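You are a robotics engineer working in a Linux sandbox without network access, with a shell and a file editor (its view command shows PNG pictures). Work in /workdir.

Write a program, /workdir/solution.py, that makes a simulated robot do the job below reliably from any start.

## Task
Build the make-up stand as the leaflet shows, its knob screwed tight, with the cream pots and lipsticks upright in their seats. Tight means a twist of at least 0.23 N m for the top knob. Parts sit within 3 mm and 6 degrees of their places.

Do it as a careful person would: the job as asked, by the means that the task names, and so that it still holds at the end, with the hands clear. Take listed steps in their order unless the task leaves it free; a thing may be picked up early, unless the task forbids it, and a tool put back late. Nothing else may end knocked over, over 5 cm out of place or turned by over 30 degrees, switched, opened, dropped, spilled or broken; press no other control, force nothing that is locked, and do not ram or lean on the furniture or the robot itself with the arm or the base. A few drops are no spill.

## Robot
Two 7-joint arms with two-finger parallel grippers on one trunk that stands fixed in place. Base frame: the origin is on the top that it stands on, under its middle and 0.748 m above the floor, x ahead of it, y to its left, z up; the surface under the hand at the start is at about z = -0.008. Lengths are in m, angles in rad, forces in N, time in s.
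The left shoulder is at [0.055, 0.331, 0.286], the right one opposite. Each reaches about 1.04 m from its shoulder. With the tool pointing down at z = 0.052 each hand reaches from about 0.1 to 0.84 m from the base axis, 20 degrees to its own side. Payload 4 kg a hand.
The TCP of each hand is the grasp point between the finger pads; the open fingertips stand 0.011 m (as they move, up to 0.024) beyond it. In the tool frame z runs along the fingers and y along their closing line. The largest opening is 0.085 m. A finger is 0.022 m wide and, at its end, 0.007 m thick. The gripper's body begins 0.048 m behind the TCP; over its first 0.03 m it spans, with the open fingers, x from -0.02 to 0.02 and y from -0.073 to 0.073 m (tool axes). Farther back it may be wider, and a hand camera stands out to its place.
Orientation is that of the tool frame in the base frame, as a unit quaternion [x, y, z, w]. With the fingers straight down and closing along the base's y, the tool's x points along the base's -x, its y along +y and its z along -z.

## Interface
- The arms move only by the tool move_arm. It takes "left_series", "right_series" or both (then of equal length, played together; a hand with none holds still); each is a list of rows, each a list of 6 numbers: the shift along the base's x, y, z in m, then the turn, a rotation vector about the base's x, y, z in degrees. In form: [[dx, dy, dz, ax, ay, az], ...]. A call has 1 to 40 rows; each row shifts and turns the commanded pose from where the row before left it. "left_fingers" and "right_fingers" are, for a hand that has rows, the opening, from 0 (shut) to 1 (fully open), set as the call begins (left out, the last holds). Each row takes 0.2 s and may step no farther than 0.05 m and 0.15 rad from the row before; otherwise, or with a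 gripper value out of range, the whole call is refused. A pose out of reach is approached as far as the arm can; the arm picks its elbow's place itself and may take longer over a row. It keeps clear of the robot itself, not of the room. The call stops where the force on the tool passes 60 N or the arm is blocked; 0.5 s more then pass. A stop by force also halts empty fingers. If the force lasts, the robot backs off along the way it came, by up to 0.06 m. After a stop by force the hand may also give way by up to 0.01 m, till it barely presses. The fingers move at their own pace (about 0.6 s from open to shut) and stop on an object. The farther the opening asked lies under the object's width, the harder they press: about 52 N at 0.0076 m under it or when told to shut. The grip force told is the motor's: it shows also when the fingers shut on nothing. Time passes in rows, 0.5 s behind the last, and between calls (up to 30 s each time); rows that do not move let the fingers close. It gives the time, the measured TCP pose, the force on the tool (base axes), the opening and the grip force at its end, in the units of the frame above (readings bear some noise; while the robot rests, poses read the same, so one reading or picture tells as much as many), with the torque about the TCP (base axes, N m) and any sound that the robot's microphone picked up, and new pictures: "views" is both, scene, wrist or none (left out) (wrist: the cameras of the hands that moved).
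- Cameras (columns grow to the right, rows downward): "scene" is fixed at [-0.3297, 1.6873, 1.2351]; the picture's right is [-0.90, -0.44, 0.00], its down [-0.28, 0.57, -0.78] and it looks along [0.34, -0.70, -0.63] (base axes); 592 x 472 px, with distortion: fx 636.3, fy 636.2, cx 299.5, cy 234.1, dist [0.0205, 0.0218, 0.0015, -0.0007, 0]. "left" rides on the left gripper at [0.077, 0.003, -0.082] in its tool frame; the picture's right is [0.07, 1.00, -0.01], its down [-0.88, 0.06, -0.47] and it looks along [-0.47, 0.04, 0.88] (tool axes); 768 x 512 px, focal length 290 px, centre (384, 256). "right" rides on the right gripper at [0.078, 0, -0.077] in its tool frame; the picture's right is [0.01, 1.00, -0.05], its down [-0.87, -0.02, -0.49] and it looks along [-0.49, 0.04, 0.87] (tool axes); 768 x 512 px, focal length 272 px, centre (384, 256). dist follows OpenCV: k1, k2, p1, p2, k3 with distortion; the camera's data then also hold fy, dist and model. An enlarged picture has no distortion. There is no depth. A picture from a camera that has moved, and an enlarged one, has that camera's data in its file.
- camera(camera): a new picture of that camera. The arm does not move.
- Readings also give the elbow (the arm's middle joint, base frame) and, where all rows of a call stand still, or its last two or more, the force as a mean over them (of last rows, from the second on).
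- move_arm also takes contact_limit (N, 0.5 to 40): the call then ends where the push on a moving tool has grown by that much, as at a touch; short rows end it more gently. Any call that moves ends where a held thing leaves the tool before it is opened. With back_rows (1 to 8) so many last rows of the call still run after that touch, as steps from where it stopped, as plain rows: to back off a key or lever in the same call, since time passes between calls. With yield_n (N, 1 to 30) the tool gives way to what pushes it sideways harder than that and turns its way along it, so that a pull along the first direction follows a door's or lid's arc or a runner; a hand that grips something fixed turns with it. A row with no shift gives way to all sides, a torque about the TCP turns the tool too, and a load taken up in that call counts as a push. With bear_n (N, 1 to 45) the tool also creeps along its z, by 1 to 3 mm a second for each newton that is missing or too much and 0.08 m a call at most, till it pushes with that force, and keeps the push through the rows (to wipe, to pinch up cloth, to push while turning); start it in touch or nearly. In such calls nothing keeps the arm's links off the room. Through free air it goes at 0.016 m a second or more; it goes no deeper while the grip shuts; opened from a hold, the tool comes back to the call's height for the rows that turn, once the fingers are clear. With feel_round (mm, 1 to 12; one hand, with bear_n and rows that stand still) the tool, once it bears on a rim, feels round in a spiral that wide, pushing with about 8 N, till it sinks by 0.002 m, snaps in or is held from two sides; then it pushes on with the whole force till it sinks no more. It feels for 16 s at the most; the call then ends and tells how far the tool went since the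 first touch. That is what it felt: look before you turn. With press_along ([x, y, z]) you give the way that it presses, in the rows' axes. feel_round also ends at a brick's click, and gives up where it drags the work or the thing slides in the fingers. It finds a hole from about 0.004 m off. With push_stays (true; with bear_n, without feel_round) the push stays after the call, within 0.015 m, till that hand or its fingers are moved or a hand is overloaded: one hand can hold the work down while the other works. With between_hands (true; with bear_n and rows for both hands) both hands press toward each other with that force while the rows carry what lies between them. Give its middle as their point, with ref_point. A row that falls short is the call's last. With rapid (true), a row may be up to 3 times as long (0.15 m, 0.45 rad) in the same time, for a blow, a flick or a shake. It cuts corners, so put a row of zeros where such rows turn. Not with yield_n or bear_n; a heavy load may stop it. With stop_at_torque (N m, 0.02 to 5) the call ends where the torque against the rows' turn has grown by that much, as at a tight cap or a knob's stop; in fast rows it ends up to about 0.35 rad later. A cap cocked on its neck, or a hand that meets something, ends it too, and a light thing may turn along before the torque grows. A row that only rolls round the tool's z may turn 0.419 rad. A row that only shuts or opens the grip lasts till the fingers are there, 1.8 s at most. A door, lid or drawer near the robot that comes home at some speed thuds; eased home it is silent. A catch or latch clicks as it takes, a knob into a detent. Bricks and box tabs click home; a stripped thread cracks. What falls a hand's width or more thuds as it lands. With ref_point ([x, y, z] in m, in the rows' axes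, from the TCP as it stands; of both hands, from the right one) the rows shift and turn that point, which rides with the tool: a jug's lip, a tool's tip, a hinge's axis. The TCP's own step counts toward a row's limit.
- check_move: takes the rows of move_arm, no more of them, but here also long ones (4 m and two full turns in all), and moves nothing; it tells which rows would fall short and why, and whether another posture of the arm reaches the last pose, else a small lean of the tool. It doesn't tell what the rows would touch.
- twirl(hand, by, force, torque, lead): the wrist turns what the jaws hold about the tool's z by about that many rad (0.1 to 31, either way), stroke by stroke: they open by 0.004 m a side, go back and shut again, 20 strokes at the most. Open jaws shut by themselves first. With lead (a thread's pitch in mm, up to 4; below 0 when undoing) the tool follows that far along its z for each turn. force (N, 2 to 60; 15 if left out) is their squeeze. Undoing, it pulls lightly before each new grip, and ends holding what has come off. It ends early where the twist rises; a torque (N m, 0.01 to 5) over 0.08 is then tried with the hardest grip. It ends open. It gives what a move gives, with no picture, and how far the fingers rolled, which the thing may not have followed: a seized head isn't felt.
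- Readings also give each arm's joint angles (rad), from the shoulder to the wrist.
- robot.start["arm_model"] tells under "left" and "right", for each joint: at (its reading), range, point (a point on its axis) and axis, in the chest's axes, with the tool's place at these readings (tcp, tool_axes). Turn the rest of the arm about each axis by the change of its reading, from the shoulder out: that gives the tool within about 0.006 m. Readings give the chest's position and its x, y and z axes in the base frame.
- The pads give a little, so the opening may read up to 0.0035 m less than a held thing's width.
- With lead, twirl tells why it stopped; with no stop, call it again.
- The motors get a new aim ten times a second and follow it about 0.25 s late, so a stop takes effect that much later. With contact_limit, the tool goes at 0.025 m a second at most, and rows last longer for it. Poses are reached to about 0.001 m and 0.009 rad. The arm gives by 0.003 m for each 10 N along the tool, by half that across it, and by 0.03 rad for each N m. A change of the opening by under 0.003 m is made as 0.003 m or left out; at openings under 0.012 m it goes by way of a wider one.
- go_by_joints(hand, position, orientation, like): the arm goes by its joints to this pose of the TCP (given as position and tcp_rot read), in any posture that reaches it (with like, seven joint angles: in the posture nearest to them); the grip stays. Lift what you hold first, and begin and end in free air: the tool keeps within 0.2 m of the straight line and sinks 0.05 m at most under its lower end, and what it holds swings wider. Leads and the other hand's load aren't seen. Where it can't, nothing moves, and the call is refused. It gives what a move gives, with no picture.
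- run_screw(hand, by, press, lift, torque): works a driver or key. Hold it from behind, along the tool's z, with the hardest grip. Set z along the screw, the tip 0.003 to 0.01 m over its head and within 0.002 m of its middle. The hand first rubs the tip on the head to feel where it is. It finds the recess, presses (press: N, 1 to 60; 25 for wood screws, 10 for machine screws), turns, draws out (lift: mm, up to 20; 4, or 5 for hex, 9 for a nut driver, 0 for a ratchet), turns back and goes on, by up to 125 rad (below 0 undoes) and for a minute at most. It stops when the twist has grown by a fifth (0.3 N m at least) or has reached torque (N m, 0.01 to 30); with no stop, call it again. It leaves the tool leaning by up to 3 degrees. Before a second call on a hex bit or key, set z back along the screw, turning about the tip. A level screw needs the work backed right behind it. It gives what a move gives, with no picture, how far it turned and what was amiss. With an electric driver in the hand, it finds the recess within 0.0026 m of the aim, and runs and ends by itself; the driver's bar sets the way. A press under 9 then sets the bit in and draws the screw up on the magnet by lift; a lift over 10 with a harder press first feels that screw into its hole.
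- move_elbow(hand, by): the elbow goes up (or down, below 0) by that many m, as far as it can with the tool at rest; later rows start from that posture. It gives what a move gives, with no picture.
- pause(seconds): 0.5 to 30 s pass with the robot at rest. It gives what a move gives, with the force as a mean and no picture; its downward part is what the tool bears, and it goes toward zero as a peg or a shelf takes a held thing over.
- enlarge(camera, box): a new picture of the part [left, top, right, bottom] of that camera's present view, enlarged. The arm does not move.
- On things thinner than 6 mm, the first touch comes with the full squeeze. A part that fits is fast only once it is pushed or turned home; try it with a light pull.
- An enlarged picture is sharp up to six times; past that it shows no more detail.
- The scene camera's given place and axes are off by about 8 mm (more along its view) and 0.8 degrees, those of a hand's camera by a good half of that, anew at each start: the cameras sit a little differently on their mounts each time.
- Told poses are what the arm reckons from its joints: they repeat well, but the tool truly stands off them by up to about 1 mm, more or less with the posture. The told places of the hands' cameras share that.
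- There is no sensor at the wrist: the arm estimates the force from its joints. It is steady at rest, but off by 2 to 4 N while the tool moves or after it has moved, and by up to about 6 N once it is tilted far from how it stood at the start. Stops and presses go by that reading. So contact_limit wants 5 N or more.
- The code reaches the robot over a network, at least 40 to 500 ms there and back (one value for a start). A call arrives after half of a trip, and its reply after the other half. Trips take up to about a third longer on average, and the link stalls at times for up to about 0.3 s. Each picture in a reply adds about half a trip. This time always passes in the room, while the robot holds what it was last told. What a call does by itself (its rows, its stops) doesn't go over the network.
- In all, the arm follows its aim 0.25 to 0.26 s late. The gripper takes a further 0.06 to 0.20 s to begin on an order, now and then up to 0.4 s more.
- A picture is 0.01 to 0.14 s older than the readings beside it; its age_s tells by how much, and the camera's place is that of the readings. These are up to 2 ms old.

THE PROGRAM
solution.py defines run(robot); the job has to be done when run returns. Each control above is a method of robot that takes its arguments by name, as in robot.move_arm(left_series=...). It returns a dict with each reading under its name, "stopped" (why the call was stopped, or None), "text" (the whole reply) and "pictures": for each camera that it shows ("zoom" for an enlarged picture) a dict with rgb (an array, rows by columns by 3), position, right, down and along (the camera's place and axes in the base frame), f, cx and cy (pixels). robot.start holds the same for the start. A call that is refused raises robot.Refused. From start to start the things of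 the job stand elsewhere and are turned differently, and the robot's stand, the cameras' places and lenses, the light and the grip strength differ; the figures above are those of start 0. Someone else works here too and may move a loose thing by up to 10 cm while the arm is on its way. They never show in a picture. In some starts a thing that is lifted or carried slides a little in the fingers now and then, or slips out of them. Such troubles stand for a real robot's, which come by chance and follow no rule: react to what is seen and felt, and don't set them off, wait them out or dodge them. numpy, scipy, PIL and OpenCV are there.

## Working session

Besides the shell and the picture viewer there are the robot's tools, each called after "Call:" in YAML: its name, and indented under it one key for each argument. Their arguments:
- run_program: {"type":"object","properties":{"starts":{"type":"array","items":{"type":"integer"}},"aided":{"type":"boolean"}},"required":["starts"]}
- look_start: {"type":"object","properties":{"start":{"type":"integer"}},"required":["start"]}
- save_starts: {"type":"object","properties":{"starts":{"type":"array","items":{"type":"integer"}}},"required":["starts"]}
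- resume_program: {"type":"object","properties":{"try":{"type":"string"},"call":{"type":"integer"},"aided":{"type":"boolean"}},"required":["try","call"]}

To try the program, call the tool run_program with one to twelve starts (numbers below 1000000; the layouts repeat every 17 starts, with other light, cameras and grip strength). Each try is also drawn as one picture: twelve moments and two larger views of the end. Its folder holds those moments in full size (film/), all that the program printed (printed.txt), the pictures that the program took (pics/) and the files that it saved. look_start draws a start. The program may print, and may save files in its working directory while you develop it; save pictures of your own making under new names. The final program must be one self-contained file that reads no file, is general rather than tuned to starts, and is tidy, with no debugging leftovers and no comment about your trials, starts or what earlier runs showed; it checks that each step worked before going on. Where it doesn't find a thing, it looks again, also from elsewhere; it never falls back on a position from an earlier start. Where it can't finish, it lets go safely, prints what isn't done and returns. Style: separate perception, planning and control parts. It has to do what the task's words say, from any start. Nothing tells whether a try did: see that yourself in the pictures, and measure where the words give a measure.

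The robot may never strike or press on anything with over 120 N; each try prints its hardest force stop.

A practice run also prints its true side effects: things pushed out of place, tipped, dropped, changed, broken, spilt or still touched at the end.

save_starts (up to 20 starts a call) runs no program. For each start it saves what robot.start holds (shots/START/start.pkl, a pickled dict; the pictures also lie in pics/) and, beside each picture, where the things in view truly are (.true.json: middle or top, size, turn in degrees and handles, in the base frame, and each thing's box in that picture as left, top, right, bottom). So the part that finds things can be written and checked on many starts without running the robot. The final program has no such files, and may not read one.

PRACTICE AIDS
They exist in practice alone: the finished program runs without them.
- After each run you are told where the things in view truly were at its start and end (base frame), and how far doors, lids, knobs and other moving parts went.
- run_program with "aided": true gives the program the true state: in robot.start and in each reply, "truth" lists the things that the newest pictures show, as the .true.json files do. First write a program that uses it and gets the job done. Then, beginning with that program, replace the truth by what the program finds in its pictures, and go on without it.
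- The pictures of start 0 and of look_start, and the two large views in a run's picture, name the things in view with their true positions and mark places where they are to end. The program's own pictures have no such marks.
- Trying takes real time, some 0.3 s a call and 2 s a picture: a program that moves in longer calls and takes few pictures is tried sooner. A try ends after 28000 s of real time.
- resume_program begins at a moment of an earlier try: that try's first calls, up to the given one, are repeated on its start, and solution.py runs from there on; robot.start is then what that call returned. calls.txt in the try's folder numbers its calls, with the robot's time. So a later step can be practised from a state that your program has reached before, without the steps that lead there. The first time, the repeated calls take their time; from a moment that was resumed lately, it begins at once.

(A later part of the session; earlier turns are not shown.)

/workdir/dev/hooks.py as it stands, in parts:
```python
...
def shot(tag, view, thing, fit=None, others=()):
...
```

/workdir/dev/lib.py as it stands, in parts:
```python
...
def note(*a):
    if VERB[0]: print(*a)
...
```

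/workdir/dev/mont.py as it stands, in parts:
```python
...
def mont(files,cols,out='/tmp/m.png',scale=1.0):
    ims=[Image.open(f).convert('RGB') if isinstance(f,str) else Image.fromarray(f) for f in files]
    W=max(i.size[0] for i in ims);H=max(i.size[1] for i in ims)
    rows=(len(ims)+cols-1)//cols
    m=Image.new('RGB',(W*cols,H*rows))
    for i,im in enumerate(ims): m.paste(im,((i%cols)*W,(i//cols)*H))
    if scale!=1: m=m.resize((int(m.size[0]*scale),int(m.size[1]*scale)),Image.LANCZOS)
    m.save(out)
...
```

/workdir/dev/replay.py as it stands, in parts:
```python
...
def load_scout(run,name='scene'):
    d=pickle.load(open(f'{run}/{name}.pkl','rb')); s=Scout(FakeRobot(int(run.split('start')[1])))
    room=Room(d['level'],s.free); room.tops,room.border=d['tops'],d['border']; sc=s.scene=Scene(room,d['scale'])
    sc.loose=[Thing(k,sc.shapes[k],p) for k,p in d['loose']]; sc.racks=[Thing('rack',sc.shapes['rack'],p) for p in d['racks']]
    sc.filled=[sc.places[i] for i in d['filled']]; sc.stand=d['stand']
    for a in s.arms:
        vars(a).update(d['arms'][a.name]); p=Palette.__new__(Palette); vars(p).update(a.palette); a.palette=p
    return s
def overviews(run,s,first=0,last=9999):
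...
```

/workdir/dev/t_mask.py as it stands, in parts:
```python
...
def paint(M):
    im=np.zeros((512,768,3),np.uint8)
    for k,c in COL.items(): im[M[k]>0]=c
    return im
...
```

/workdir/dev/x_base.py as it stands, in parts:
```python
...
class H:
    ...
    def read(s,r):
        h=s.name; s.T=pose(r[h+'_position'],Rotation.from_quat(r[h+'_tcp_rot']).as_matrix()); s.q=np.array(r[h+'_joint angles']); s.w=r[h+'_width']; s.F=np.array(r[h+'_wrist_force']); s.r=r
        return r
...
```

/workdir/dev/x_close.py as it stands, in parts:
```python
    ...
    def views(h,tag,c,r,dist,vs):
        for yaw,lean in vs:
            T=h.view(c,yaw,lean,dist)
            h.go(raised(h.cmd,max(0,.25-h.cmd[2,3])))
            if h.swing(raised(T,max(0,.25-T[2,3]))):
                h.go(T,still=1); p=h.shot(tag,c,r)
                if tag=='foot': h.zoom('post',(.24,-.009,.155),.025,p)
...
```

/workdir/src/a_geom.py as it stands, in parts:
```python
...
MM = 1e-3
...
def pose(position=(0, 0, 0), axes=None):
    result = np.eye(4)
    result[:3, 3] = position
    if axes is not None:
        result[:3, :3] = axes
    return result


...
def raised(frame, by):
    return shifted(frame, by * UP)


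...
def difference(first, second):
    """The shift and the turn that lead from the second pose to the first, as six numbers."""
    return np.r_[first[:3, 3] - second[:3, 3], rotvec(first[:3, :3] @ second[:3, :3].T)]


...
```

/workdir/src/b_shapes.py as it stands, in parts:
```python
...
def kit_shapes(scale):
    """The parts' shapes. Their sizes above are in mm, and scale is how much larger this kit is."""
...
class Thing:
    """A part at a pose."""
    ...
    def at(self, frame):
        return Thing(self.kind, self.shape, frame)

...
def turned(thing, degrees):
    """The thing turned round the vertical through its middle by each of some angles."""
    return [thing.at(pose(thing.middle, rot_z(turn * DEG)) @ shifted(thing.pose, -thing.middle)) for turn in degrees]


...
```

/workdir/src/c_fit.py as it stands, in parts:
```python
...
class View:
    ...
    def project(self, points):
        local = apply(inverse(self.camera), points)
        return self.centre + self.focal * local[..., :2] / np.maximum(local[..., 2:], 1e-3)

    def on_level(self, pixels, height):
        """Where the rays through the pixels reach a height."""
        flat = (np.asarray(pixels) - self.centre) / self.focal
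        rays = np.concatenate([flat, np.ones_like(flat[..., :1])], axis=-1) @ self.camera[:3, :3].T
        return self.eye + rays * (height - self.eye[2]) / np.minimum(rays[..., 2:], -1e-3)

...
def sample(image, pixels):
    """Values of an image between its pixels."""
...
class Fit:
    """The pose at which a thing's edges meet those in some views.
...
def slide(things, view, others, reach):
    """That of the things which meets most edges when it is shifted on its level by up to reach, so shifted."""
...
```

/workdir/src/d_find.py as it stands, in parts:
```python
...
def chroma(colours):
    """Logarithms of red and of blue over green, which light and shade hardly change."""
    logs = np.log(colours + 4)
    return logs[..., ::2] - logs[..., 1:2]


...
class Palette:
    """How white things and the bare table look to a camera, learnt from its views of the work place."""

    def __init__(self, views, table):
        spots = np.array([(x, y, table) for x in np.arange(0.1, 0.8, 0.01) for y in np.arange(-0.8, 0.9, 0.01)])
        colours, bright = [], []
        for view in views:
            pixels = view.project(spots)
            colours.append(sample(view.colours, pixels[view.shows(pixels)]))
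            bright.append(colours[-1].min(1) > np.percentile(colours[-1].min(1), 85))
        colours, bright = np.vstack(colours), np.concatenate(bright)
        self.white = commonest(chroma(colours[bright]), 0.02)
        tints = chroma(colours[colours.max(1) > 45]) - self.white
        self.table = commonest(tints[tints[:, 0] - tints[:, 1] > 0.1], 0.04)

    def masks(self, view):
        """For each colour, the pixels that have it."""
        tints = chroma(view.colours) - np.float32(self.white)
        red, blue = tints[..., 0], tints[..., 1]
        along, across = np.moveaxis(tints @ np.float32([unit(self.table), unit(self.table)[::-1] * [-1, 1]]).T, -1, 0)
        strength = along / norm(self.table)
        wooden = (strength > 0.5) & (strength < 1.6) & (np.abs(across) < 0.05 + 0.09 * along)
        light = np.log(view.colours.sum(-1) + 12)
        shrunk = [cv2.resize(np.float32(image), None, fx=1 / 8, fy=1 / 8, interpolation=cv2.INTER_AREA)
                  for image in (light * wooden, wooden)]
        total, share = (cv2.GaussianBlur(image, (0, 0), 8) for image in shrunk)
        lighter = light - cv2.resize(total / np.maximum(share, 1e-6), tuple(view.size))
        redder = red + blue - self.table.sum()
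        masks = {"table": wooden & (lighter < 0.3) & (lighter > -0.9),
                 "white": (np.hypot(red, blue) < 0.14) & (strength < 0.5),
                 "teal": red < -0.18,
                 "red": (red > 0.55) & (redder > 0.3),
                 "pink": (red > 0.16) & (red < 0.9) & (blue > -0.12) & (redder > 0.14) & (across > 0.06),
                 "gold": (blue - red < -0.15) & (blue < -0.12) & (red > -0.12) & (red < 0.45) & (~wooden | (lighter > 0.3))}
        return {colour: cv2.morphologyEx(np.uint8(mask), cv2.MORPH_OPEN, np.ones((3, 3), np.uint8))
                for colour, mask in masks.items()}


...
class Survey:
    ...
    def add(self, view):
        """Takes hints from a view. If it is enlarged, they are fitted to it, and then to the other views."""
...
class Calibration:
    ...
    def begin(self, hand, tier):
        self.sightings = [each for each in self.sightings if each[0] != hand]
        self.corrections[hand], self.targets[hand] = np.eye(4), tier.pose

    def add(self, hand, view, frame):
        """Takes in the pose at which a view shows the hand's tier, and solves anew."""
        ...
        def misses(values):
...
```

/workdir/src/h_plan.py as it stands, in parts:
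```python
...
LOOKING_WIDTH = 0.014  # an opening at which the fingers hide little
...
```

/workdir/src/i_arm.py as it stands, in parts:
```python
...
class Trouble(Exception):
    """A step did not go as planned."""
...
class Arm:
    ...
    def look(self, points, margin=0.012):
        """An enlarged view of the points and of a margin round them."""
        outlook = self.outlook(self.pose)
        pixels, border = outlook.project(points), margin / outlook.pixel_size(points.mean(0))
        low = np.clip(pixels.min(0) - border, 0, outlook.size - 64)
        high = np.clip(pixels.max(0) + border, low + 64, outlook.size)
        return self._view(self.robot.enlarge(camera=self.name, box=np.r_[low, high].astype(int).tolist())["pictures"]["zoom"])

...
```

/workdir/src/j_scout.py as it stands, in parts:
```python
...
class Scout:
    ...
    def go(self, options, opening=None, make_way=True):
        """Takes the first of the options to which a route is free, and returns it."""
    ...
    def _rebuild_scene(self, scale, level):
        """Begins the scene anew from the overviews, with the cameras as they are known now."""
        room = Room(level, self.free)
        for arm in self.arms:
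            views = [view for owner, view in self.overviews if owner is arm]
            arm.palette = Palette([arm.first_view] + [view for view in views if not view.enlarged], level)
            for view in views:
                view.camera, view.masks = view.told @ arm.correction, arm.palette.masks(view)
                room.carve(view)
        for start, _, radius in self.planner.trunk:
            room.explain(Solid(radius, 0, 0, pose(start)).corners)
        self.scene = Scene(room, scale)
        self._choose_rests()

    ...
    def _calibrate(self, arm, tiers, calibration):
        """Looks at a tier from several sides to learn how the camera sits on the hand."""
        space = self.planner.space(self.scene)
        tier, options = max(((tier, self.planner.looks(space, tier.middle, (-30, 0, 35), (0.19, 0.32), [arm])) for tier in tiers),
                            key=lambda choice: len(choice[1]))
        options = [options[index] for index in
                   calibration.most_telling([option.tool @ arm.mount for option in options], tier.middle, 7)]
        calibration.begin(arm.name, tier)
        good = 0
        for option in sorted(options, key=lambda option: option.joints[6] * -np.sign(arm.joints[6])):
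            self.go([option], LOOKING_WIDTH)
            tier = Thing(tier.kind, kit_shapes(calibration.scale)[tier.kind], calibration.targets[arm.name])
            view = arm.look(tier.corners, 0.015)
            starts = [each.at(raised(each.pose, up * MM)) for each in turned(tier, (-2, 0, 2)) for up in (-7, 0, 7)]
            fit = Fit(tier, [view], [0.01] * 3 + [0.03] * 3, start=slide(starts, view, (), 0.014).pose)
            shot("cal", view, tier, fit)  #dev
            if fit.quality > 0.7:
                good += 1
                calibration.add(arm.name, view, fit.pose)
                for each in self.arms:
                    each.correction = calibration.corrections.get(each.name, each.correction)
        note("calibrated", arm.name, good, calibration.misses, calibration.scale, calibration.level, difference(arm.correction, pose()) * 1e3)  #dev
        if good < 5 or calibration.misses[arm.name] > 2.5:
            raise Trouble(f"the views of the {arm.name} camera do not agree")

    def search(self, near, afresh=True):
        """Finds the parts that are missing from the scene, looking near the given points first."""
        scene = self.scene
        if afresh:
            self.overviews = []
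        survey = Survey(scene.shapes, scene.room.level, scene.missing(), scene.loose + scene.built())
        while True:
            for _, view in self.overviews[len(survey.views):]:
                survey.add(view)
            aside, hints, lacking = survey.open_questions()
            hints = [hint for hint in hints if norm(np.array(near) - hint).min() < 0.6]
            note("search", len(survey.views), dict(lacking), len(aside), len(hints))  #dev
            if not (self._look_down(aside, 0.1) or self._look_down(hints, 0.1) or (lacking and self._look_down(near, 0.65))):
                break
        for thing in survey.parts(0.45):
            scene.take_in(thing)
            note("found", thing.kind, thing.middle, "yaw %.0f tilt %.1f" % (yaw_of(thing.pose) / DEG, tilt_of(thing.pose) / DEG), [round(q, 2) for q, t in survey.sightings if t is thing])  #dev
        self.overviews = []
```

```bash
cd /workdir && for s in 6 13 8; do echo == $s; grep -v '    \. ' runs/021_start$s/log.txt | cut -c1-230; done
```

```text
== 6
   2.6   1.7 discs [('small tier', array([ 0.27 ,  0.146, -0.009]), np.float32(1.0079998)), ('foot', array([ 0.306, -0.167,  0.012]), np.float32(0.9886048)), ('large tier', array([ 0.684, -0.321, -0.004]), np.float32(0.97974426))]
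  16.9   2.6 FIT 001 cal large tier q 0.97 w 0.94 n 1861 [ 6.   4.2 -5.5  0.1  0.1 -0. ]
  24.0   3.3 FIT 002 cal large tier q 0.95 w 0.93 n 1814 [ 4.4  9.9  3.4  0.2 -0.1  0.2]
  32.9   4.1 FIT 003 cal large tier q 0.93 w 0.88 n 1664 [ 1.   0.2 -1.9  0.2  0.1 -0. ]
  39.1   4.7 FIT 004 cal large tier q 0.94 w 0.93 n 1580 [ 0.1  0.  -0.1  0.2  0.   0. ]
  44.8   5.5 FIT 005 cal large tier q 0.96 w 0.91 n 1654 [-0.   0.  -0.3 -0.1  0.1 -0.1]
  47.3   6.3 FIT 006 cal large tier q 0.96 w 0.91 n 1868 [-0.5  0.  -0.3 -0.1  0.1 -0. ]
  54.7   7.0 FIT 007 cal large tier q 0.97 w 0.94 n 1872 [ 0.3  0.1  0.2  0.2 -0.   0.1]
  54.7   7.0 calibrated right 7 {'right': np.float64(0.6214573156441355)} 0.9916915560008133 -0.006020902450287293 [ 2.677  4.433 -2.824  1.756  3.768 -1.119]
  69.6   7.9 FIT 008 cal small tier q 0.25 w 0.20 n 1258 [ 9.2 -2.6  6.5  1.3 -2.   0.4]
  72.5   8.5 FIT 009 cal small tier q 0.52 w 0.43 n 1304 [ 8.2 -3.8 12.8  4.8 -4.2  0.3]
  79.5   9.2 FIT 010 cal small tier q 0.96 w 0.91 n 1280 [ 11.7 -10.8  14.2  -0.1  -1.4  -0.1]
  87.2  10.0 FIT 011 cal small tier q 0.91 w 0.85 n 1260 [ 4.2 14.9  0.2  0.   0.1  0. ]
  94.9  10.8 FIT 012 cal small tier q 0.95 w 0.94 n 1308 [-0.  -5.4 -1.7  0.2  0.1  0.1]
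  98.9  11.6 FIT 013 cal small tier q 0.96 w 0.95 n 1308 [ 0.2  0.2 -0.1  0.   0.1 -0. ]
  98.9  11.7 calibrated left 4 {'right': np.float64(0.6214573156441355), 'left': np.float64(0.391552504931749)} 0.9917883276394748 -0.0058293762813830755 [ 1.881 -4.759 13.983 -8.25   6.043  5.077]
== 13
   2.9   1.6 discs [('large tier', array([ 0.453,  0.352, -0.   ]), np.float32(1.0651745)), ('foot', array([ 0.35 , -0.031, -0.002]), np.float32(1.0726047)), ('small tier', array([ 0.378, -0.252, -0.005]), np.float32(1.0845118))]
  14.7   2.5 FIT 001 cal small tier q 0.95 w 0.94 n 1360 [3.7 5.8 3.8 0.  0.7 0.1]
  21.5   3.2 FIT 002 cal small tier q 0.96 w 0.92 n 1345 [-0.8  8.6 -3.4  0.4 -0.1  0. ]
  25.8   4.0 FIT 003 cal small tier q 0.94 w 0.91 n 1383 [-0.9 -5.2  0.2  0.1 -0.2 -0.1]
  30.1   4.7 FIT 004 cal small tier q 0.91 w 0.86 n 1326 [-0.4 -0.3  0.   0.  -0.2 -0. ]
  33.1   5.4 FIT 005 cal small tier q 0.94 w 0.92 n 1379 [ 0.2 -0.3 -0.1 -0.  -0.1 -0. ]
  42.1   6.2 FIT 006 cal small tier q 0.94 w 0.91 n 1365 [ 0.1  0.2  0.1  0.  -0.1  0.1]
  49.1   6.9 FIT 007 cal small tier q 0.95 w 0.94 n 1331 [-0.1 -0.3 -0.1 -0.1 -0.3  0. ]
  49.1   6.9 calibrated right 7 {'right': np.float64(0.740251523521347)} 1.075577826068749 -0.008295964522853316 [-1.091  4.017  7.805 -4.298  5.668 -3.275]
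  63.7   7.8 FIT 008 cal large tier q 0.97 w 0.96 n 2030 [ 6.3  4.  -8.2  0.  -0.1 -0.1]
  67.9   8.7 FIT 009 cal large tier q 0.95 w 0.93 n 2006 [-0.3 -2.8 -0.4  0.2 -0.   0. ]
  71.1   9.5 FIT 010 cal large tier q 0.95 w 0.92 n 1863 [ 0.2 -0.2 -0.1  0.1  0.   0. ]
  79.9  10.3 FIT 011 cal large tier q 0.94 w 0.90 n 1824 [-0.   0.1  0.  -0.1  0.  -0. ]
  82.8  11.2 FIT 012 cal large tier q 0.94 w 0.91 n 1852 [ 0.3  0.  -0.4  0.  -0.   0. ]
  89.5  12.0 FIT 013 cal large tier q 0.95 w 0.93 n 1842 [ 0.1  0.  -0.1 -0.1 -0.2 -0. ]
  94.3  12.9 FIT 014 cal large tier q 0.97 w 0.95 n 2011 [ 0.1  0.4  0.1  0.1 -0.1 -0. ]
  94.3  13.0 calibrated left 7 {'right': np.float64(0.740251523521347), 'left': np.float64(0.48829161207817284)} 1.0759005748996582 -0.008102735084414876 [ 2.524  0.96  -0.836 -3.063  1.249  1.813]
  94.3  15.2 search 4 {'foot': 1, 'long divider': 4, 'pot': 3, 'small tier': 1, 'short divider': 4, 'knob': 1, 'lipstick': 3} 3 40
 106.0  16.0 search 6 {'foot': 1, 'long divider': 4, 'pot': 3, 'small tier': 1, 'short divider': 4, 'knob': 1, 'lipstick': 3} 2 55
 109.1  17.4 search 8 {'foot': 1, 'long divider': 1, 'pot': 3, 'small tier': 1, 'short divider': 4, 'knob': 1, 'lipstick': 3} 4 79
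 113.0  19.0 search 10 {'foot': 1, 'pot': 1, 'small tier': 1, 'short divider': 1, 'knob': 1, 'lipstick': 2} 5 64
 119.8  20.4 search 12 {'foot': 1, 'pot': 1, 'small tier': 1, 'short divider': 1, 'knob': 1, 'lipstick': 2} 0 76
 130.1  21.1 search 14 {'foot': 1, 'pot': 1, 'small tier': 1, 'short divider': 1, 'knob': 1, 'lipstick': 2} 0 88
 133.5  22.0 search 16 {'foot': 1, 'pot': 1, 'small tier': 1, 'short divider': 1, 'knob': 1, 'lipstick': 2} 0 99
 136.6  22.6 search 18 {'foot': 1, 'pot': 1, 'small tier': 1, 'short divider': 1, 'knob': 1, 'lipstick': 2} 0 110
 143.0  23.7 search 20 {'foot': 1, 'pot': 1, 'small tier': 1, 'short divider': 1, 'knob': 1, 'lipstick': 2} 0 126
 146.7  24.3 search 22 {'foot': 1, 'pot': 1, 'small tier': 1, 'short divider': 1, 'knob': 1, 'lipstick': 2} 0 137
 150.0  25.3 search 24 {'foot': 1, 'pot': 1, 'small tier': 1, 'short divider': 1, 'knob': 1, 'lipstick': 2} 0 154
 153.6  26.2 search 26 {'foot': 1, 'pot': 1, 'small tier': 1, 'short divider': 1, 'knob': 1, 'lipstick': 2} 0 168
 157.0  26.8 search 28 {'foot': 1, 'pot': 1, 'small tier': 1, 'short divider': 1, 'knob': 1, 'lipstick': 2} 0 175
 169.9  27.5 search 30 {'foot': 1, 'pot': 1, 'small tier': 1, 'short divider': 1, 'knob': 1, 'lipstick': 2} 0 178
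 175.0  28.2 search 32 {'foot': 1, 'pot': 1, 'small tier': 1, 'short divider': 1, 'knob': 1, 'lipstick': 1} 1 184
 180.6  29.8 search 34 {'foot': 1, 'small tier': 1, 'knob': 1} 1 111
 185.2  30.8 search 36 {'foot': 1, 'small tier': 1, 'knob': 1} 0 112
 188.7  31.7 search 38 {'foot': 1, 'small tier': 1, 'knob': 1} 0 113
 192.0  32.7 search 40 {'foot': 1, 'small tier': 1, 'knob': 1} 0 124
 210.9  33.6 search 42 {'foot': 1, 'small tier': 1, 'knob': 1} 0 124
 214.9  34.3 search 44 {'foot': 1, 'small tier': 1, 'knob': 1} 0 125
 222.9  35.0 search 46 {'foot': 1, 'small tier': 1, 'knob': 1} 0 134
 227.1  35.9 search 48 {'foot': 1, 'small tier': 1, 'knob': 1} 0 139
 230.8  36.7 search 50 {'foot': 1, 'small tier': 1, 'knob': 1} 0 141
 237.4  37.6 search 52 {'foot': 1, 'small tier': 1, 'knob': 1} 0 147
 241.7  38.5 search 54 {'foot': 1, 'small tier': 1, 'knob': 1} 0 149
 245.1  39.5 search 56 {'foot': 1, 'small tier': 1, 'knob': 1} 0 153
 252.8  40.4 search 58 {'foot': 1, 'small tier': 1, 'knob': 1} 0 155
 256.8  41.2 search 60 {'foot': 1, 'small tier': 1, 'knob': 1} 0 157
 261.6  42.1 search 62 {'foot': 1, 'small tier': 1, 'knob': 1} 0 159
 266.0  42.9 search 64 {'foot': 1, 'small tier': 1, 'knob': 1} 0 163
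 270.3  43.8 search 66 {'foot': 1, 'small tier': 1, 'knob': 1} 0 166
 281.4  44.5 search 68 {'foot': 1, 'small tier': 1, 'knob': 1} 0 170
 285.5  45.3 search 70 {'foot': 1, 'small tier': 1, 'knob': 1} 0 172
 290.5  46.2 search 72 {'foot': 1, 'small tier': 1, 'knob': 1} 0 177
 290.5  46.4 found lipstick [ 0.11  -0.166  0.031] yaw 75 tilt 0.7 [np.float64(0.98)]
 290.5  46.4 found short divider [ 0.216 -0.154  0.017] yaw -174 tilt 0.3 [np.float64(0.97)]
 290.5  46.4 found long divider [0.211 0.427 0.021] yaw 175 tilt 1.5 [np.float64(0.96)]
 290.5  46.4 found short divider [ 0.216 -0.193  0.017] yaw -174 tilt 0.5 [np.float64(0.95)]
 290.5  46.4 found sleeve [ 0.501 -0.097  0.034] yaw -150 tilt 0.1 [np.float64(0.94)]
 290.5  46.4 found short divider [ 0.212 -0.116  0.018] yaw -174 tilt 3.5 [np.float64(0.94)]
 290.5  46.4 found large tier [0.455 0.356 0.009] yaw 97 tilt 0.3 [np.float64(0.94)]
 290.5  46.4 found long divider [0.205 0.349 0.02 ] yaw 175 tilt 0.3 [np.float64(0.94)]
 290.5  46.4 found long divider [0.202 0.311 0.02 ] yaw 175 tilt 0.5 [np.float64(0.93)]
 290.5  46.4 found long divider [0.209 0.388 0.021] yaw 175 tilt 0.5 [np.float64(0.93)]
 290.5  46.4 found pot [0.11  0.09  0.013] yaw -179 tilt 1.2 [np.float64(0.88)]
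 290.5  46.4 found short divider [ 0.224 -0.23   0.015] yaw -174 tilt 2.3 [np.float64(0.87)]
 290.5  46.4 found lipstick [0.203 0.023 0.031] yaw 57 tilt 0.7 [np.float64(0.86)]
 290.5  46.4 found pot [0.321 0.175 0.015] yaw 178 tilt 0.0 [np.float64(0.86)]
 290.5  46.4 found pot [0.132 0.245 0.014] yaw -143 tilt 0.9 [np.float64(0.83)]
 290.5  46.4 found pot [0.219 0.231 0.015] yaw 180 tilt 0.7 [np.float64(0.79)]
 290.5  46.4 found lipstick [0.511 0.13  0.032] yaw 58 tilt 0.7 [np.float64(0.79)]
 290.5  46.4 found lipstick [0.213 0.065 0.03 ] yaw 128 tilt 0.3 [np.float64(0.73)]
== 8
   2.6   1.1 discs [('small tier', array([0.448, 0.146, 0.003]), np.float32(0.9226977))]
  17.3   1.6 discs [('small tier', array([0.448, 0.146, 0.003]), np.float32(0.9226977))]
  19.6   2.2 discs [('small tier', array([0.448, 0.146, 0.003]), np.float32(0.9226977)), ('foot', array([0.404, 0.385, 0.008]), np.float32(0.9226977)), ('large tier', array([0.518, 0.737, 0.008]), np.float32(0.92124426))]
  25.5   3.0 FIT 001 cal small tier q 0.94 w 0.93 n 1197 [ 1.7 -2.3 -0.3 -0.2  0.1 -0.8]
  31.1   3.7 FIT 002 cal small tier q 0.95 w 0.90 n 1237 [-0.1  0.4 -0.2  0.1  0.1  0.1]
  37.0   4.4 FIT 003 cal small tier q 0.96 w 0.87 n 1232 [-2.   2.3 -1.2  0.  -0.1 -0. ]
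  39.6   5.1 FIT 004 cal small tier q 0.97 w 0.94 n 1228 [-0.3 -0.2  0.3  0.  -0.1 -0.1]
  46.8   5.8 FIT 005 cal small tier q 0.94 w 0.90 n 1209 [ 0.4  0.3 -0.  -0.1 -0.1 -0. ]
  49.5   6.5 FIT 006 cal small tier q 0.95 w 0.88 n 1232 [ 0.2 -0.  -0.3 -0.1 -0.1 -0. ]
  58.1   7.2 FIT 007 cal small tier q 0.95 w 0.90 n 1236 [-0.5 -0.3  0.1 -0.1 -0.3  0.1]
  58.1   7.3 calibrated left 7 {'left': np.float64(0.6548484703128375)} 0.948225118675682 -0.006766610437952665 [ 4.992 -1.241  3.757 -1.942  4.027 -2.288]
  76.3   8.1 FIT 008 cal small tier q 0.95 w 0.90 n 1232 [  6.3   3.3 -14.3  -0.3   0.1   0.1]
  79.9   8.9 FIT 009 cal small tier q 0.93 w 0.91 n 1252 [ 3.1 -2.4 -1.5  0.2 -0.2 -0.1]
  83.6   9.7 FIT 010 cal small tier q 0.95 w 0.89 n 1236 [ 1.3 -0.8 -0.1 -0.1 -0.  -0. ]
  91.2  10.4 FIT 011 cal small tier q 0.92 w 0.84 n 1232 [ 0.2  0.7  0.1 -0.  -0.1  0. ]
  94.0  11.2 FIT 012 cal small tier q 0.89 w 0.82 n 1240 [ 0.3 -0.2 -0.2 -0.1 -0.   0. ]
 100.1  11.9 FIT 013 cal small tier q 0.95 w 0.87 n 1236 [ 0.2 -0.2  0.4 -0.2 -0.2 -0.1]
 102.5  12.7 FIT 014 cal small tier q 0.16 w 0.14 n 1233 [ 9.   8.5  0.1 -0.3 -1.3  0.4]
 102.5  12.7 calibrated right 6 {'left': np.float64(0.6548484703128375), 'right': np.float64(0.4548817938761187)} 0.9490529907453683 -0.006675830730317065 [-2.516  1.172 -4.696 -4.319 -6.027  7.318]
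 102.5  17.7 search 8 {'foot': 1, 'large tier': 1, 'long divider': 2, 'pot': 1, 'lipstick': 1} 7 13
 118.7  19.2 search 10 {'foot': 1, 'long divider': 1} 8 8
 122.7  20.1 search 12 {'foot': 1} 7 4
 126.7  20.8 search 14 {'foot': 1} 5 4
 129.9  22.1 search 16 {'foot': 1} 4 4
 136.5  23.2 search 18 {'foot': 1} 1 4
 148.0  24.4 search 20 {'foot': 1} 0 4
 153.2  25.4 search 22 {'foot': 1} 0 4
 157.5  26.1 search 24 {'foot': 1} 0 4
 170.8  27.2 search 26 {'foot': 1} 0 4
 173.9  28.0 search 28 {'foot': 1} 0 4
 179.2  29.7 search 30 {} 0 0
 179.2  29.8 found long divider [0.298 0.808 0.02 ] yaw -147 tilt 6.7 [np.float64(1.0)]
 179.2  29.8 found small tier [0.392 0.199 0.009] yaw 60 tilt 0.1 [np.float64(1.0)]
 179.2  29.8 found sleeve [0.359 0.521 0.029] yaw -79 tilt 0.3 [np.float64(0.99)]
 179.2  29.8 found long divider [0.316 0.779 0.016] yaw -147 tilt 7.1 [np.float64(0.99)]
 179.2  29.8 found long divider [0.279 0.836 0.02 ] yaw -147 tilt 7.7 [np.float64(0.98)]
 179.2  29.8 found large tier [0.528 0.749 0.007] yaw -177 tilt 0.0 [np.float64(0.97)]
 179.2  29.8 found lipstick [0.211 0.477 0.028] yaw 103 tilt 0.4 [np.float64(0.94)]
 179.2  29.8 found long divider [0.335 0.75  0.019] yaw -147 tilt 7.3 [np.float64(0.94)]
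 179.2  29.8 found lipstick [0.564 0.439 0.028] yaw 92 tilt 0.7 [np.float64(0.94)]
 179.2  29.8 found foot [0.412 0.388 0.072] yaw -147 tilt 0.2 [np.float64(0.94)]
 179.2  29.8 found short divider [0.222 0.134 0.013] yaw -153 tilt 2.7 [np.float64(0.91)]
 179.2  29.8 found short divider [0.172 0.222 0.009] yaw -153 tilt 3.2 [np.float64(0.91)]
 179.2  29.8 found short divider [0.19  0.193 0.013] yaw -153 tilt 4.6 [np.float64(0.9)]
 179.2  29.8 found short divider [0.205 0.163 0.013] yaw -153 tilt 5.8 [np.float64(0.9)]
 179.2  29.8 found lipstick [0.154 0.409 0.028] yaw 59 tilt 0.4 [np.float64(0.85)]
 179.2  29.8 found pot [0.261 0.32  0.012] yaw 175 tilt 0.6 [np.float64(0.85)]
 179.2  29.8 found lipstick [0.277 0.529 0.027] yaw 111 tilt 0.7 [np.float64(0.83)]
 179.2  29.8 found pot [0.144 0.688 0.012] yaw -177 tilt 0.1 [np.float64(0.82)]
 179.2  29.8 found knob [0.253 0.633 0.009] yaw 99 tilt 0.3 [np.float64(0.8)]
 179.2  29.8 found pot [0.548 0.34  0.013] yaw 59 tilt 0.4 [np.float64(0.78)]
 179.2  29.8 found pot [0.184 0.526 0.013] yaw 86 tilt 0.2 [np.float64(0.67)]
```

```bash
cd /workdir && cat dev/t_mask.py dev/data.py | head -60; python dev/replay.py runs/021_start13 "small tier"
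```

```text
from lib import *
COL=dict(table=(70,70,70),white=(255,255,255),gold=(255,220,0),pink=(255,0,255),teal=(0,220,220),red=(255,0,0))
def paint(M):
    im=np.zeros((512,768,3),np.uint8)
    for k,c in COL.items(): im[M[k]>0]=c
    return im
def survey(r):
    out=[]
    for p in pics(r):
        if 'scene' in p['file']: continue
        if 'zoom' not in p['file']: h='left' if 'left' in p['file'] else 'right'
        v=View(p); v.h=h; v.zoom='zoom' in p['file']; out.append(v)
    return out
if __name__=='__main__':
    ims=[]
    for s,r in SURVEYS.items():
        V=survey(r); P={h:Palette([v for v in V if v.h==h and not v.zoom],-.005) for h in('left','right')}
        print(s,[(p.white,p.table) for p in P.values()])
        v=[v for v in V if v.h=='left' and not v.zoom][2] if s!=6 else [v for v in V if v.h=='right' and not v.zoom][2]
        ims+=[v.rgb,paint(P[v.h].masks(v))]
    mont(ims,4,scale=.62)
import json,glob,os,numpy as np
from PIL import Image
def load(f):
    d={k:(np.array(v) if isinstance(v,list) else v) for k,v in json.load(open(f[:-4]+'.json')).items()}
    d['rgb']=np.array(Image.open(f).convert('RGB')); d['file']=f
    return d
def pics(run,pat='*'):
    return [load(f) for f in sorted(glob.glob(f'{run}/pics/{pat}.png'),key=lambda f:int(os.path.basename(f).split('_')[0]))]
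def truth(s):
    return json.load(open(f'/workdir/shots/{s%17}/pics/000_scene.true.json'))['things']
def proj(p,X):
    d=np.asarray(X)-p['position']; z=d@p['along']
    return np.stack([p['cx']+p['f']*(d@p['right'])/z,p['cy']+p['f']*(d@p['down'])/z],-1)
single []
```

View /tmp/m.png

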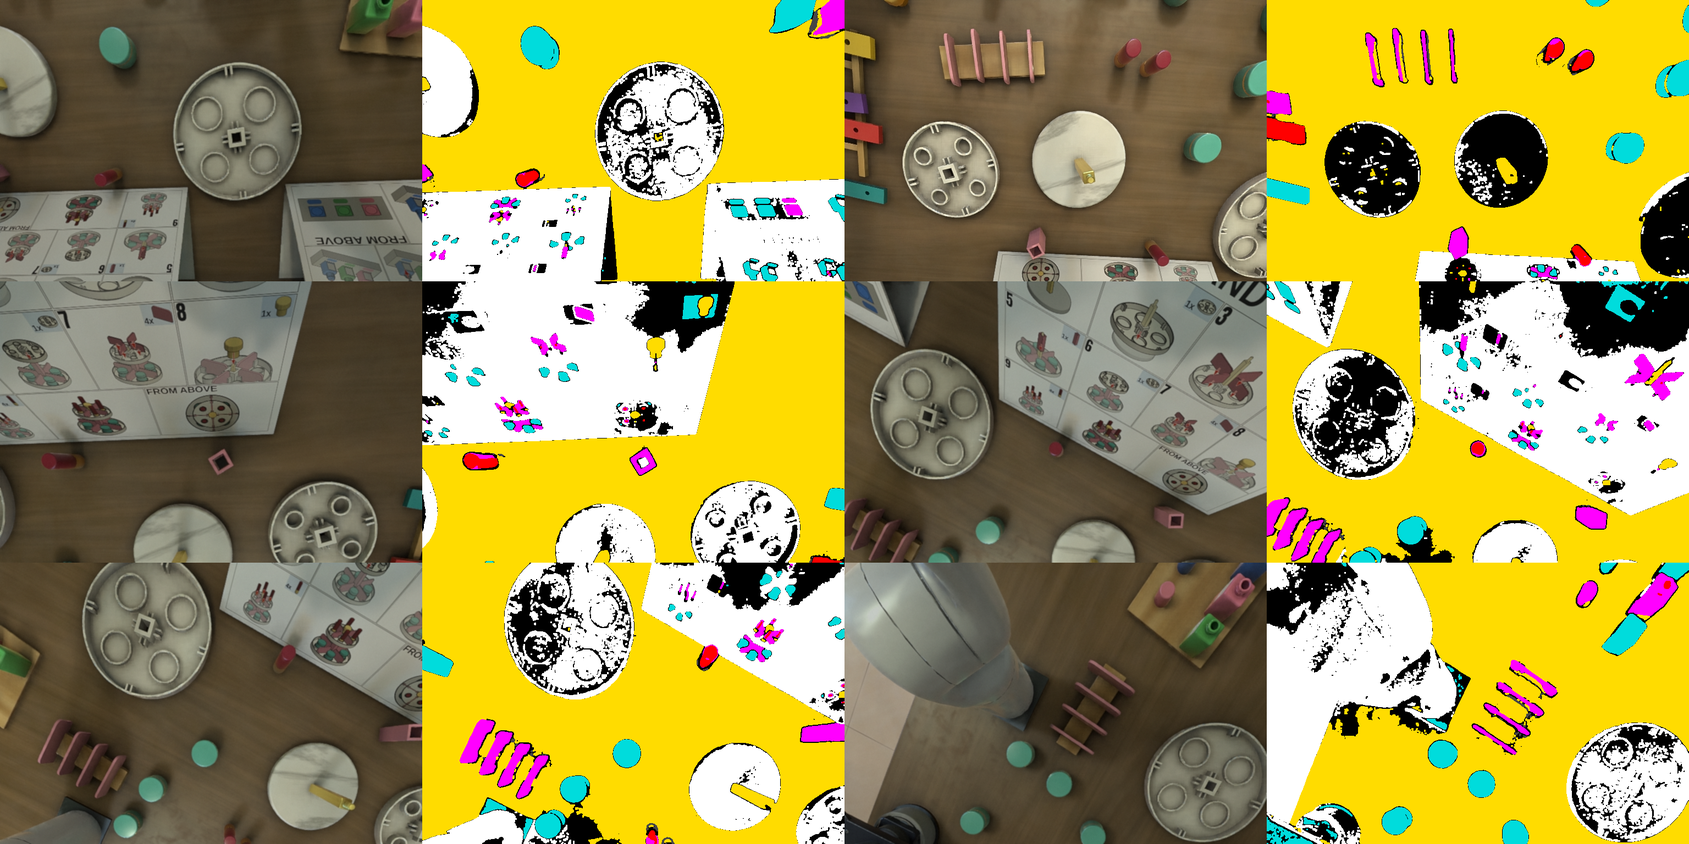

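```bash
cd /workdir && cat > /tmp/p.py <<'E'
import sys; sys.path.insert(0,'dev')
from replay import *
for st in (0,1,7,8,13):
    run='runs/021_start%d'%st; s=load_scout(run)
    print(st,[(a.palette.white,a.palette.table) for a in s.arms])
V=overviews(run,s)
mont([s.arms[0].first_view.rgb,s.arms[1].first_view.rgb,V[0].rgb,V[2].rgb],2)
E
python /tmp/p.py
```

```text
0 [(array([0.04 , 0.009], dtype=float32), array([ 0.269, -0.408], dtype=float32)), (array([0.042, 0.035], dtype=float32), array([ 0.254, -0.306], dtype=float32))]
1 [(array([0.011, 0.072], dtype=float32), array([ 0.295, -0.159], dtype=float32)), (array([0.042, 0.148], dtype=float32), array([ 0.291, -0.176], dtype=float32))]
7 [(array([0.037, 0.021], dtype=float32), array([ 0.279, -0.083], dtype=float32)), (array([0.108, 0.023], dtype=float32), array([ 0.261, -0.076], dtype=float32))]
8 [(array([ 0.049, -0.006], dtype=float32), array([ 0.268, -0.625], dtype=float32)), (array([-0.027,  0.113], dtype=float32), array([ 0.257, -0.476], dtype=float32))]
13 [(array([ 0.098, -0.057], dtype=float32), array([ 0.226, -0.317], dtype=float32)), (array([ 0.106, -0.021], dtype=float32), array([ 0.201, -0.25 ], dtype=float32))]
```

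View /tmp/m.png

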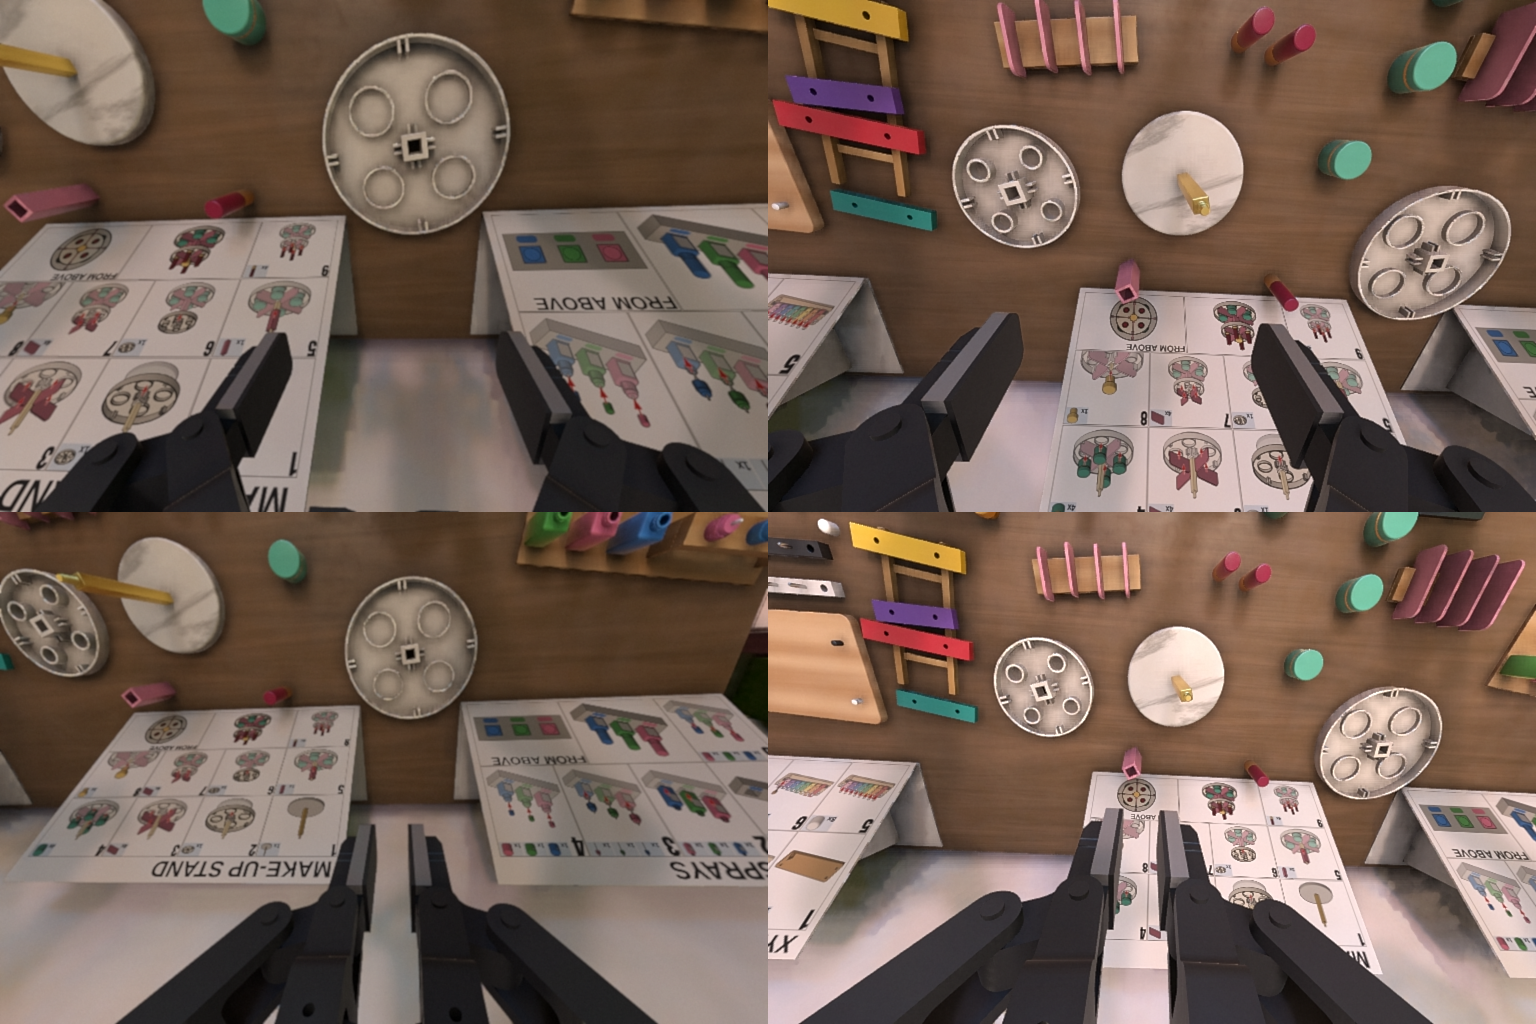

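```bash
cd /workdir && cat > /tmp/p.py <<'E'
import sys; sys.path.insert(0,'dev')
from replay import *
for st in (0,1,7,8,13):
    run='runs/021_start%d'%st; s=load_scout(run)
    V=overviews(run,s); print(st)
    for w,z in list(zip(V[::2],V[1::2]))[:(7 if st!=13 else 14)]:
        a=w.colours[0:290,166:602].mean((0,1)); b=z.colours.mean((0,1))
        print('  ',w.file[-14:],chroma(w.colours.mean((0,1))),chroma(a),chroma(b),a.mean().round(),b.mean().round())
E
python /tmp/p.py
```

```text
0
   s/003_left.png [ 0.211 -0.169] [ 0.255 -0.289] [ 0.216 -0.212] 80.0 78.0
   /005_right.png [ 0.107 -0.014] [ 0.195 -0.098] [ 0.166 -0.1  ] 91.0 78.0
   s/014_left.png [ 0.166 -0.139] [ 0.22  -0.213] [ 0.177 -0.137] 72.0 64.0
   s/018_left.png [ 0.129 -0.085] [ 0.172 -0.168] [ 0.131 -0.094] 74.0 63.0
   s/021_left.png [ 0.137 -0.097] [ 0.164 -0.156] [ 0.125 -0.081] 83.0 75.0
   s/025_left.png [ 0.156 -0.123] [ 0.221 -0.226] [ 0.184 -0.152] 93.0 72.0
   s/096_left.png [ 0.148 -0.097] [ 0.204 -0.222] [ 0.167 -0.152] 88.0 81.0
1
   s/003_left.png [0.103 0.026] [ 0.17  -0.029] [ 0.183 -0.049] 118.0 118.0
   /005_right.png [0.092 0.103] [0.157 0.063] [0.15  0.009] 119.0 118.0
   /012_right.png [0.12  0.109] [0.159 0.08 ] [0.157 0.022] 134.0 132.0
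   s/068_left.png [0.153 0.014] [ 0.183 -0.018] [ 0.197 -0.036] 108.0 105.0
   s/072_left.png [0.127 0.027] [ 0.185 -0.017] [ 0.197 -0.036] 101.0 96.0
   s/076_left.png [0.109 0.025] [ 0.189 -0.042] [ 0.203 -0.066] 114.0 105.0
7
   s/003_left.png [ 0.116 -0.009] [ 0.202 -0.071] [ 0.196 -0.071] 112.0 102.0
   /005_right.png [ 0.218 -0.013] [ 0.296 -0.043] [ 0.226 -0.043] 98.0 101.0
   s/012_left.png [0.133 0.002] [ 0.183 -0.029] [ 0.174 -0.031] 112.0 107.0
   /077_right.png [ 0.244 -0.031] [ 0.297 -0.061] [ 0.23  -0.059] 113.0 114.0
   /081_right.png [ 0.225 -0.026] [ 0.249 -0.04 ] [ 0.188 -0.044] 133.0 126.0
   /084_right.png [ 0.216 -0.006] [ 0.273 -0.017] [ 0.203 -0.02 ] 109.0 102.0
   /088_right.png [0.189 0.018] [0.22  0.003] [ 0.147 -0.004] 111.0 111.0
8
   s/003_left.png [ 0.203 -0.187] [ 0.245 -0.309] [ 0.237 -0.2  ] 134.0 121.0
   /005_right.png [ 0.095 -0.058] [ 0.181 -0.233] [ 0.194 -0.219] 109.0 95.0
   s/013_left.png [ 0.19  -0.227] [ 0.242 -0.383] [ 0.228 -0.259] 96.0 104.0
   s/016_left.png [ 0.184 -0.228] [ 0.249 -0.372] [ 0.235 -0.255] 104.0 102.0
   s/072_left.png [ 0.163 -0.15 ] [ 0.228 -0.339] [ 0.219 -0.222] 119.0 113.0
   s/075_left.png [ 0.161 -0.162] [ 0.21 -0.28] [ 0.199 -0.166] 105.0 118.0
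   s/079_left.png [ 0.168 -0.188] [ 0.14  -0.159] [ 0.144 -0.065] 114.0 131.0
13
   s/003_left.png [ 0.148 -0.116] [ 0.188 -0.19 ] [ 0.067 -0.21 ] 85.0 82.0
   /005_right.png [ 0.189 -0.107] [ 0.238 -0.179] [ 0.144 -0.281] 116.0 99.0
   s/064_left.png [ 0.196 -0.176] [ 0.172 -0.15 ] [ 0.055 -0.173] 86.0 89.0
   s/068_left.png [ 0.182 -0.153] [ 0.161 -0.139] [ 0.037 -0.149] 89.0 98.0
   s/071_left.png [ 0.205 -0.174] [ 0.196 -0.198] [ 0.073 -0.216] 93.0 89.0
   s/075_left.png [ 0.176 -0.136] [ 0.199 -0.194] [ 0.08 -0.22] 92.0 80.0
   s/081_left.png [ 0.209 -0.196] [ 0.184 -0.192] [ 0.064 -0.214] 103.0 97.0
   s/084_left.png [ 0.21  -0.185] [ 0.236 -0.254] [ 0.106 -0.275] 82.0 83.0
   s/088_left.png [ 0.192 -0.173] [ 0.258 -0.27 ] [ 0.127 -0.295] 83.0 76.0
   s/091_left.png [ 0.148 -0.118] [ 0.155 -0.122] [ 0.04  -0.145] 97.0 92.0
   s/095_left.png [ 0.14  -0.129] [ 0.119 -0.119] [ 0.008 -0.137] 92.0 99.0
   s/098_left.png [ 0.161 -0.133] [ 0.135 -0.12 ] [ 0.023 -0.14 ] 94.0 92.0
   s/101_left.png [ 0.139 -0.14 ] [ 0.11  -0.091] [ 0.004 -0.113] 106.0 108.0
   s/105_left.png [ 0.158 -0.131] [ 0.112 -0.086] [ 0.004 -0.108] 101.0 103.0
```

```bash
cd /workdir && python - <<'E'
import re
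p='src/d_find.py'; s=open(p).read()
s=s.replace('''    """How white things and the bare table look to a camera, learnt from its views of the work place."""

    def __init__(self, views, table):
        spots = np.array([(x, y, table) for x in np.arange(0.1, 0.8, 0.01) for y in np.arange(-0.8, 0.9, 0.01)])
        colours, bright = [], []
        for view in views:
''','''    """How white things and the bare table look to a camera, learnt from pairs of a wide and an enlarged view.

    Enlarged views have a colour cast of their own.
    """

    def __init__(self, pairs, level):
        wide, close = pairs[0]
        pixels = np.mgrid[0.05:1:0.02, 0.05:1:0.02].reshape(2, -1).T * close.size
        self.cast = np.median(chroma(sample(close.colours, pixels)) -
                              chroma(sample(wide.colours, wide.project(close.on_level(pixels, level)))), axis=0)
        spots = np.mgrid[0.1:0.8:0.01, -0.8:0.9:0.01, level:level + 1].reshape(3, -1).T
        colours, bright = [], []
        for view, _ in pairs:
''')
s=s.replace("np.float32(self.white)\n","np.float32(self.white + view.enlarged * self.cast)\n")
open(p,'w').write(s)
p='src/j_scout.py'; s=open(p).read()
s=s.replace("Palette([arm.first_view] + [view for view in views if not view.enlarged], level)","Palette(list(zip(views[::2], views[1::2])), level)")
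old=s[s.index("        calibration.begin(arm.name, tier)"):s.index("    def search(")]
new='''        calibration.begin(arm.name, tier)

        def took_in(view):
            view.camera = view.told @ arm.correction
            expected = Thing(tier.kind, kit_shapes(calibration.scale)[tier.kind], calibration.targets[arm.name])
            starts = [each.at(raised(each.pose, up * MM)) for each in turned(expected, (-2, 0, 2)) for up in range(-14, 15, 7)]
            fit = Fit(expected, [view], [0.01] * 3 + [0.03] * 3, start=slide(starts, view, (), 0.018).pose)
            shot("cal", view, expected, fit)  #dev
            if fit.quality > 0.7:
                calibration.add(arm.name, view, fit.pose)
                for each in self.arms:
                    each.correction = calibration.corrections.get(each.name, each.correction)
            return fit.quality > 0.7

        doubtful = []
        for option in sorted(options, key=lambda option: option.joints[6] * -np.sign(arm.joints[6])):
            self.go([option], LOOKING_WIDTH)
            view = arm.look(tier.at(calibration.targets[arm.name]).corners, 0.02)
            doubtful += [] if took_in(view) else [view]
        good = len(options) - sum(not took_in(view) for view in doubtful)
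        note("calibrated", arm.name, good, calibration.misses, calibration.scale, calibration.level, difference(arm.correction, pose()) * 1e3)  #dev
        if good < 5 or calibration.misses[arm.name] > 2.5:
            raise Trouble(f"the views of the {arm.name} camera do not agree")

'''
s=s.replace(old,new)
open(p,'w').write(s)
E
cat > /tmp/p.py <<'E'
import sys; sys.path.insert(0,'dev')
from replay import *
ims=[]
for st in (0,1,7,8,13):
    run='runs/021_start%d'%st; s=load_scout(run)
    V=overviews(run,s)
    for a in s.arms:
        prs=[(w,z) for w,z in zip(V[::2],V[1::2]) if a.name in w.file][:1]
        P=Palette(prs,s.scene.room.level); print(st,a.name,P.cast,P.white,a.palette.white,P.table,a.palette.table)
        ims+=[prs[0][1].rgb,paint(P.masks(prs[0][1]))]
mont(ims,4,scale=.5)
E
sed -i 's/vars(p).update(a.palette);/p.cast=np.zeros(2); vars(p).update(a.palette);/' dev/replay.py; sed -i 's/im=np.zeros((512,768,3),np.uint8)/im=np.zeros((*M["red"].shape,3),np.uint8)/' dev/t_mask.py; python /tmp/p.py
```

```text
0 left [-0.04   0.078] [0.047 0.006] [0.04  0.009] [ 0.268 -0.418] [ 0.269 -0.408]
0 right [-0.03  -0.022] [0.042 0.036] [0.042 0.035] [ 0.255 -0.306] [ 0.254 -0.306]
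1 left [ 0.012 -0.036] [0.01  0.074] [0.011 0.072] [ 0.294 -0.158] [ 0.295 -0.159]
1 right [-0.009 -0.058] [0.039 0.146] [0.042 0.148] [ 0.299 -0.179] [ 0.291 -0.176]
7 left [-0.004  0.004] [0.033 0.023] [0.037 0.021] [ 0.285 -0.09 ] [ 0.279 -0.083]
7 right [-0.069  0.003] [0.106 0.026] [0.108 0.023] [ 0.264 -0.08 ] [ 0.261 -0.076]
8 left [-0.018  0.16 ] [ 0.052 -0.004] [ 0.049 -0.006] [ 0.263 -0.63 ] [ 0.268 -0.625]
8 right [0.007 0.019] [-0.027  0.113] [-0.027  0.113] [ 0.255 -0.471] [ 0.257 -0.476]
13 left [-0.13  -0.019] [ 0.098 -0.058] [ 0.098 -0.057] [ 0.226 -0.312] [ 0.226 -0.317]
13 right [-0.099 -0.111] [ 0.104 -0.02 ] [ 0.106 -0.021] [ 0.201 -0.248] [ 0.201 -0.25 ]
```

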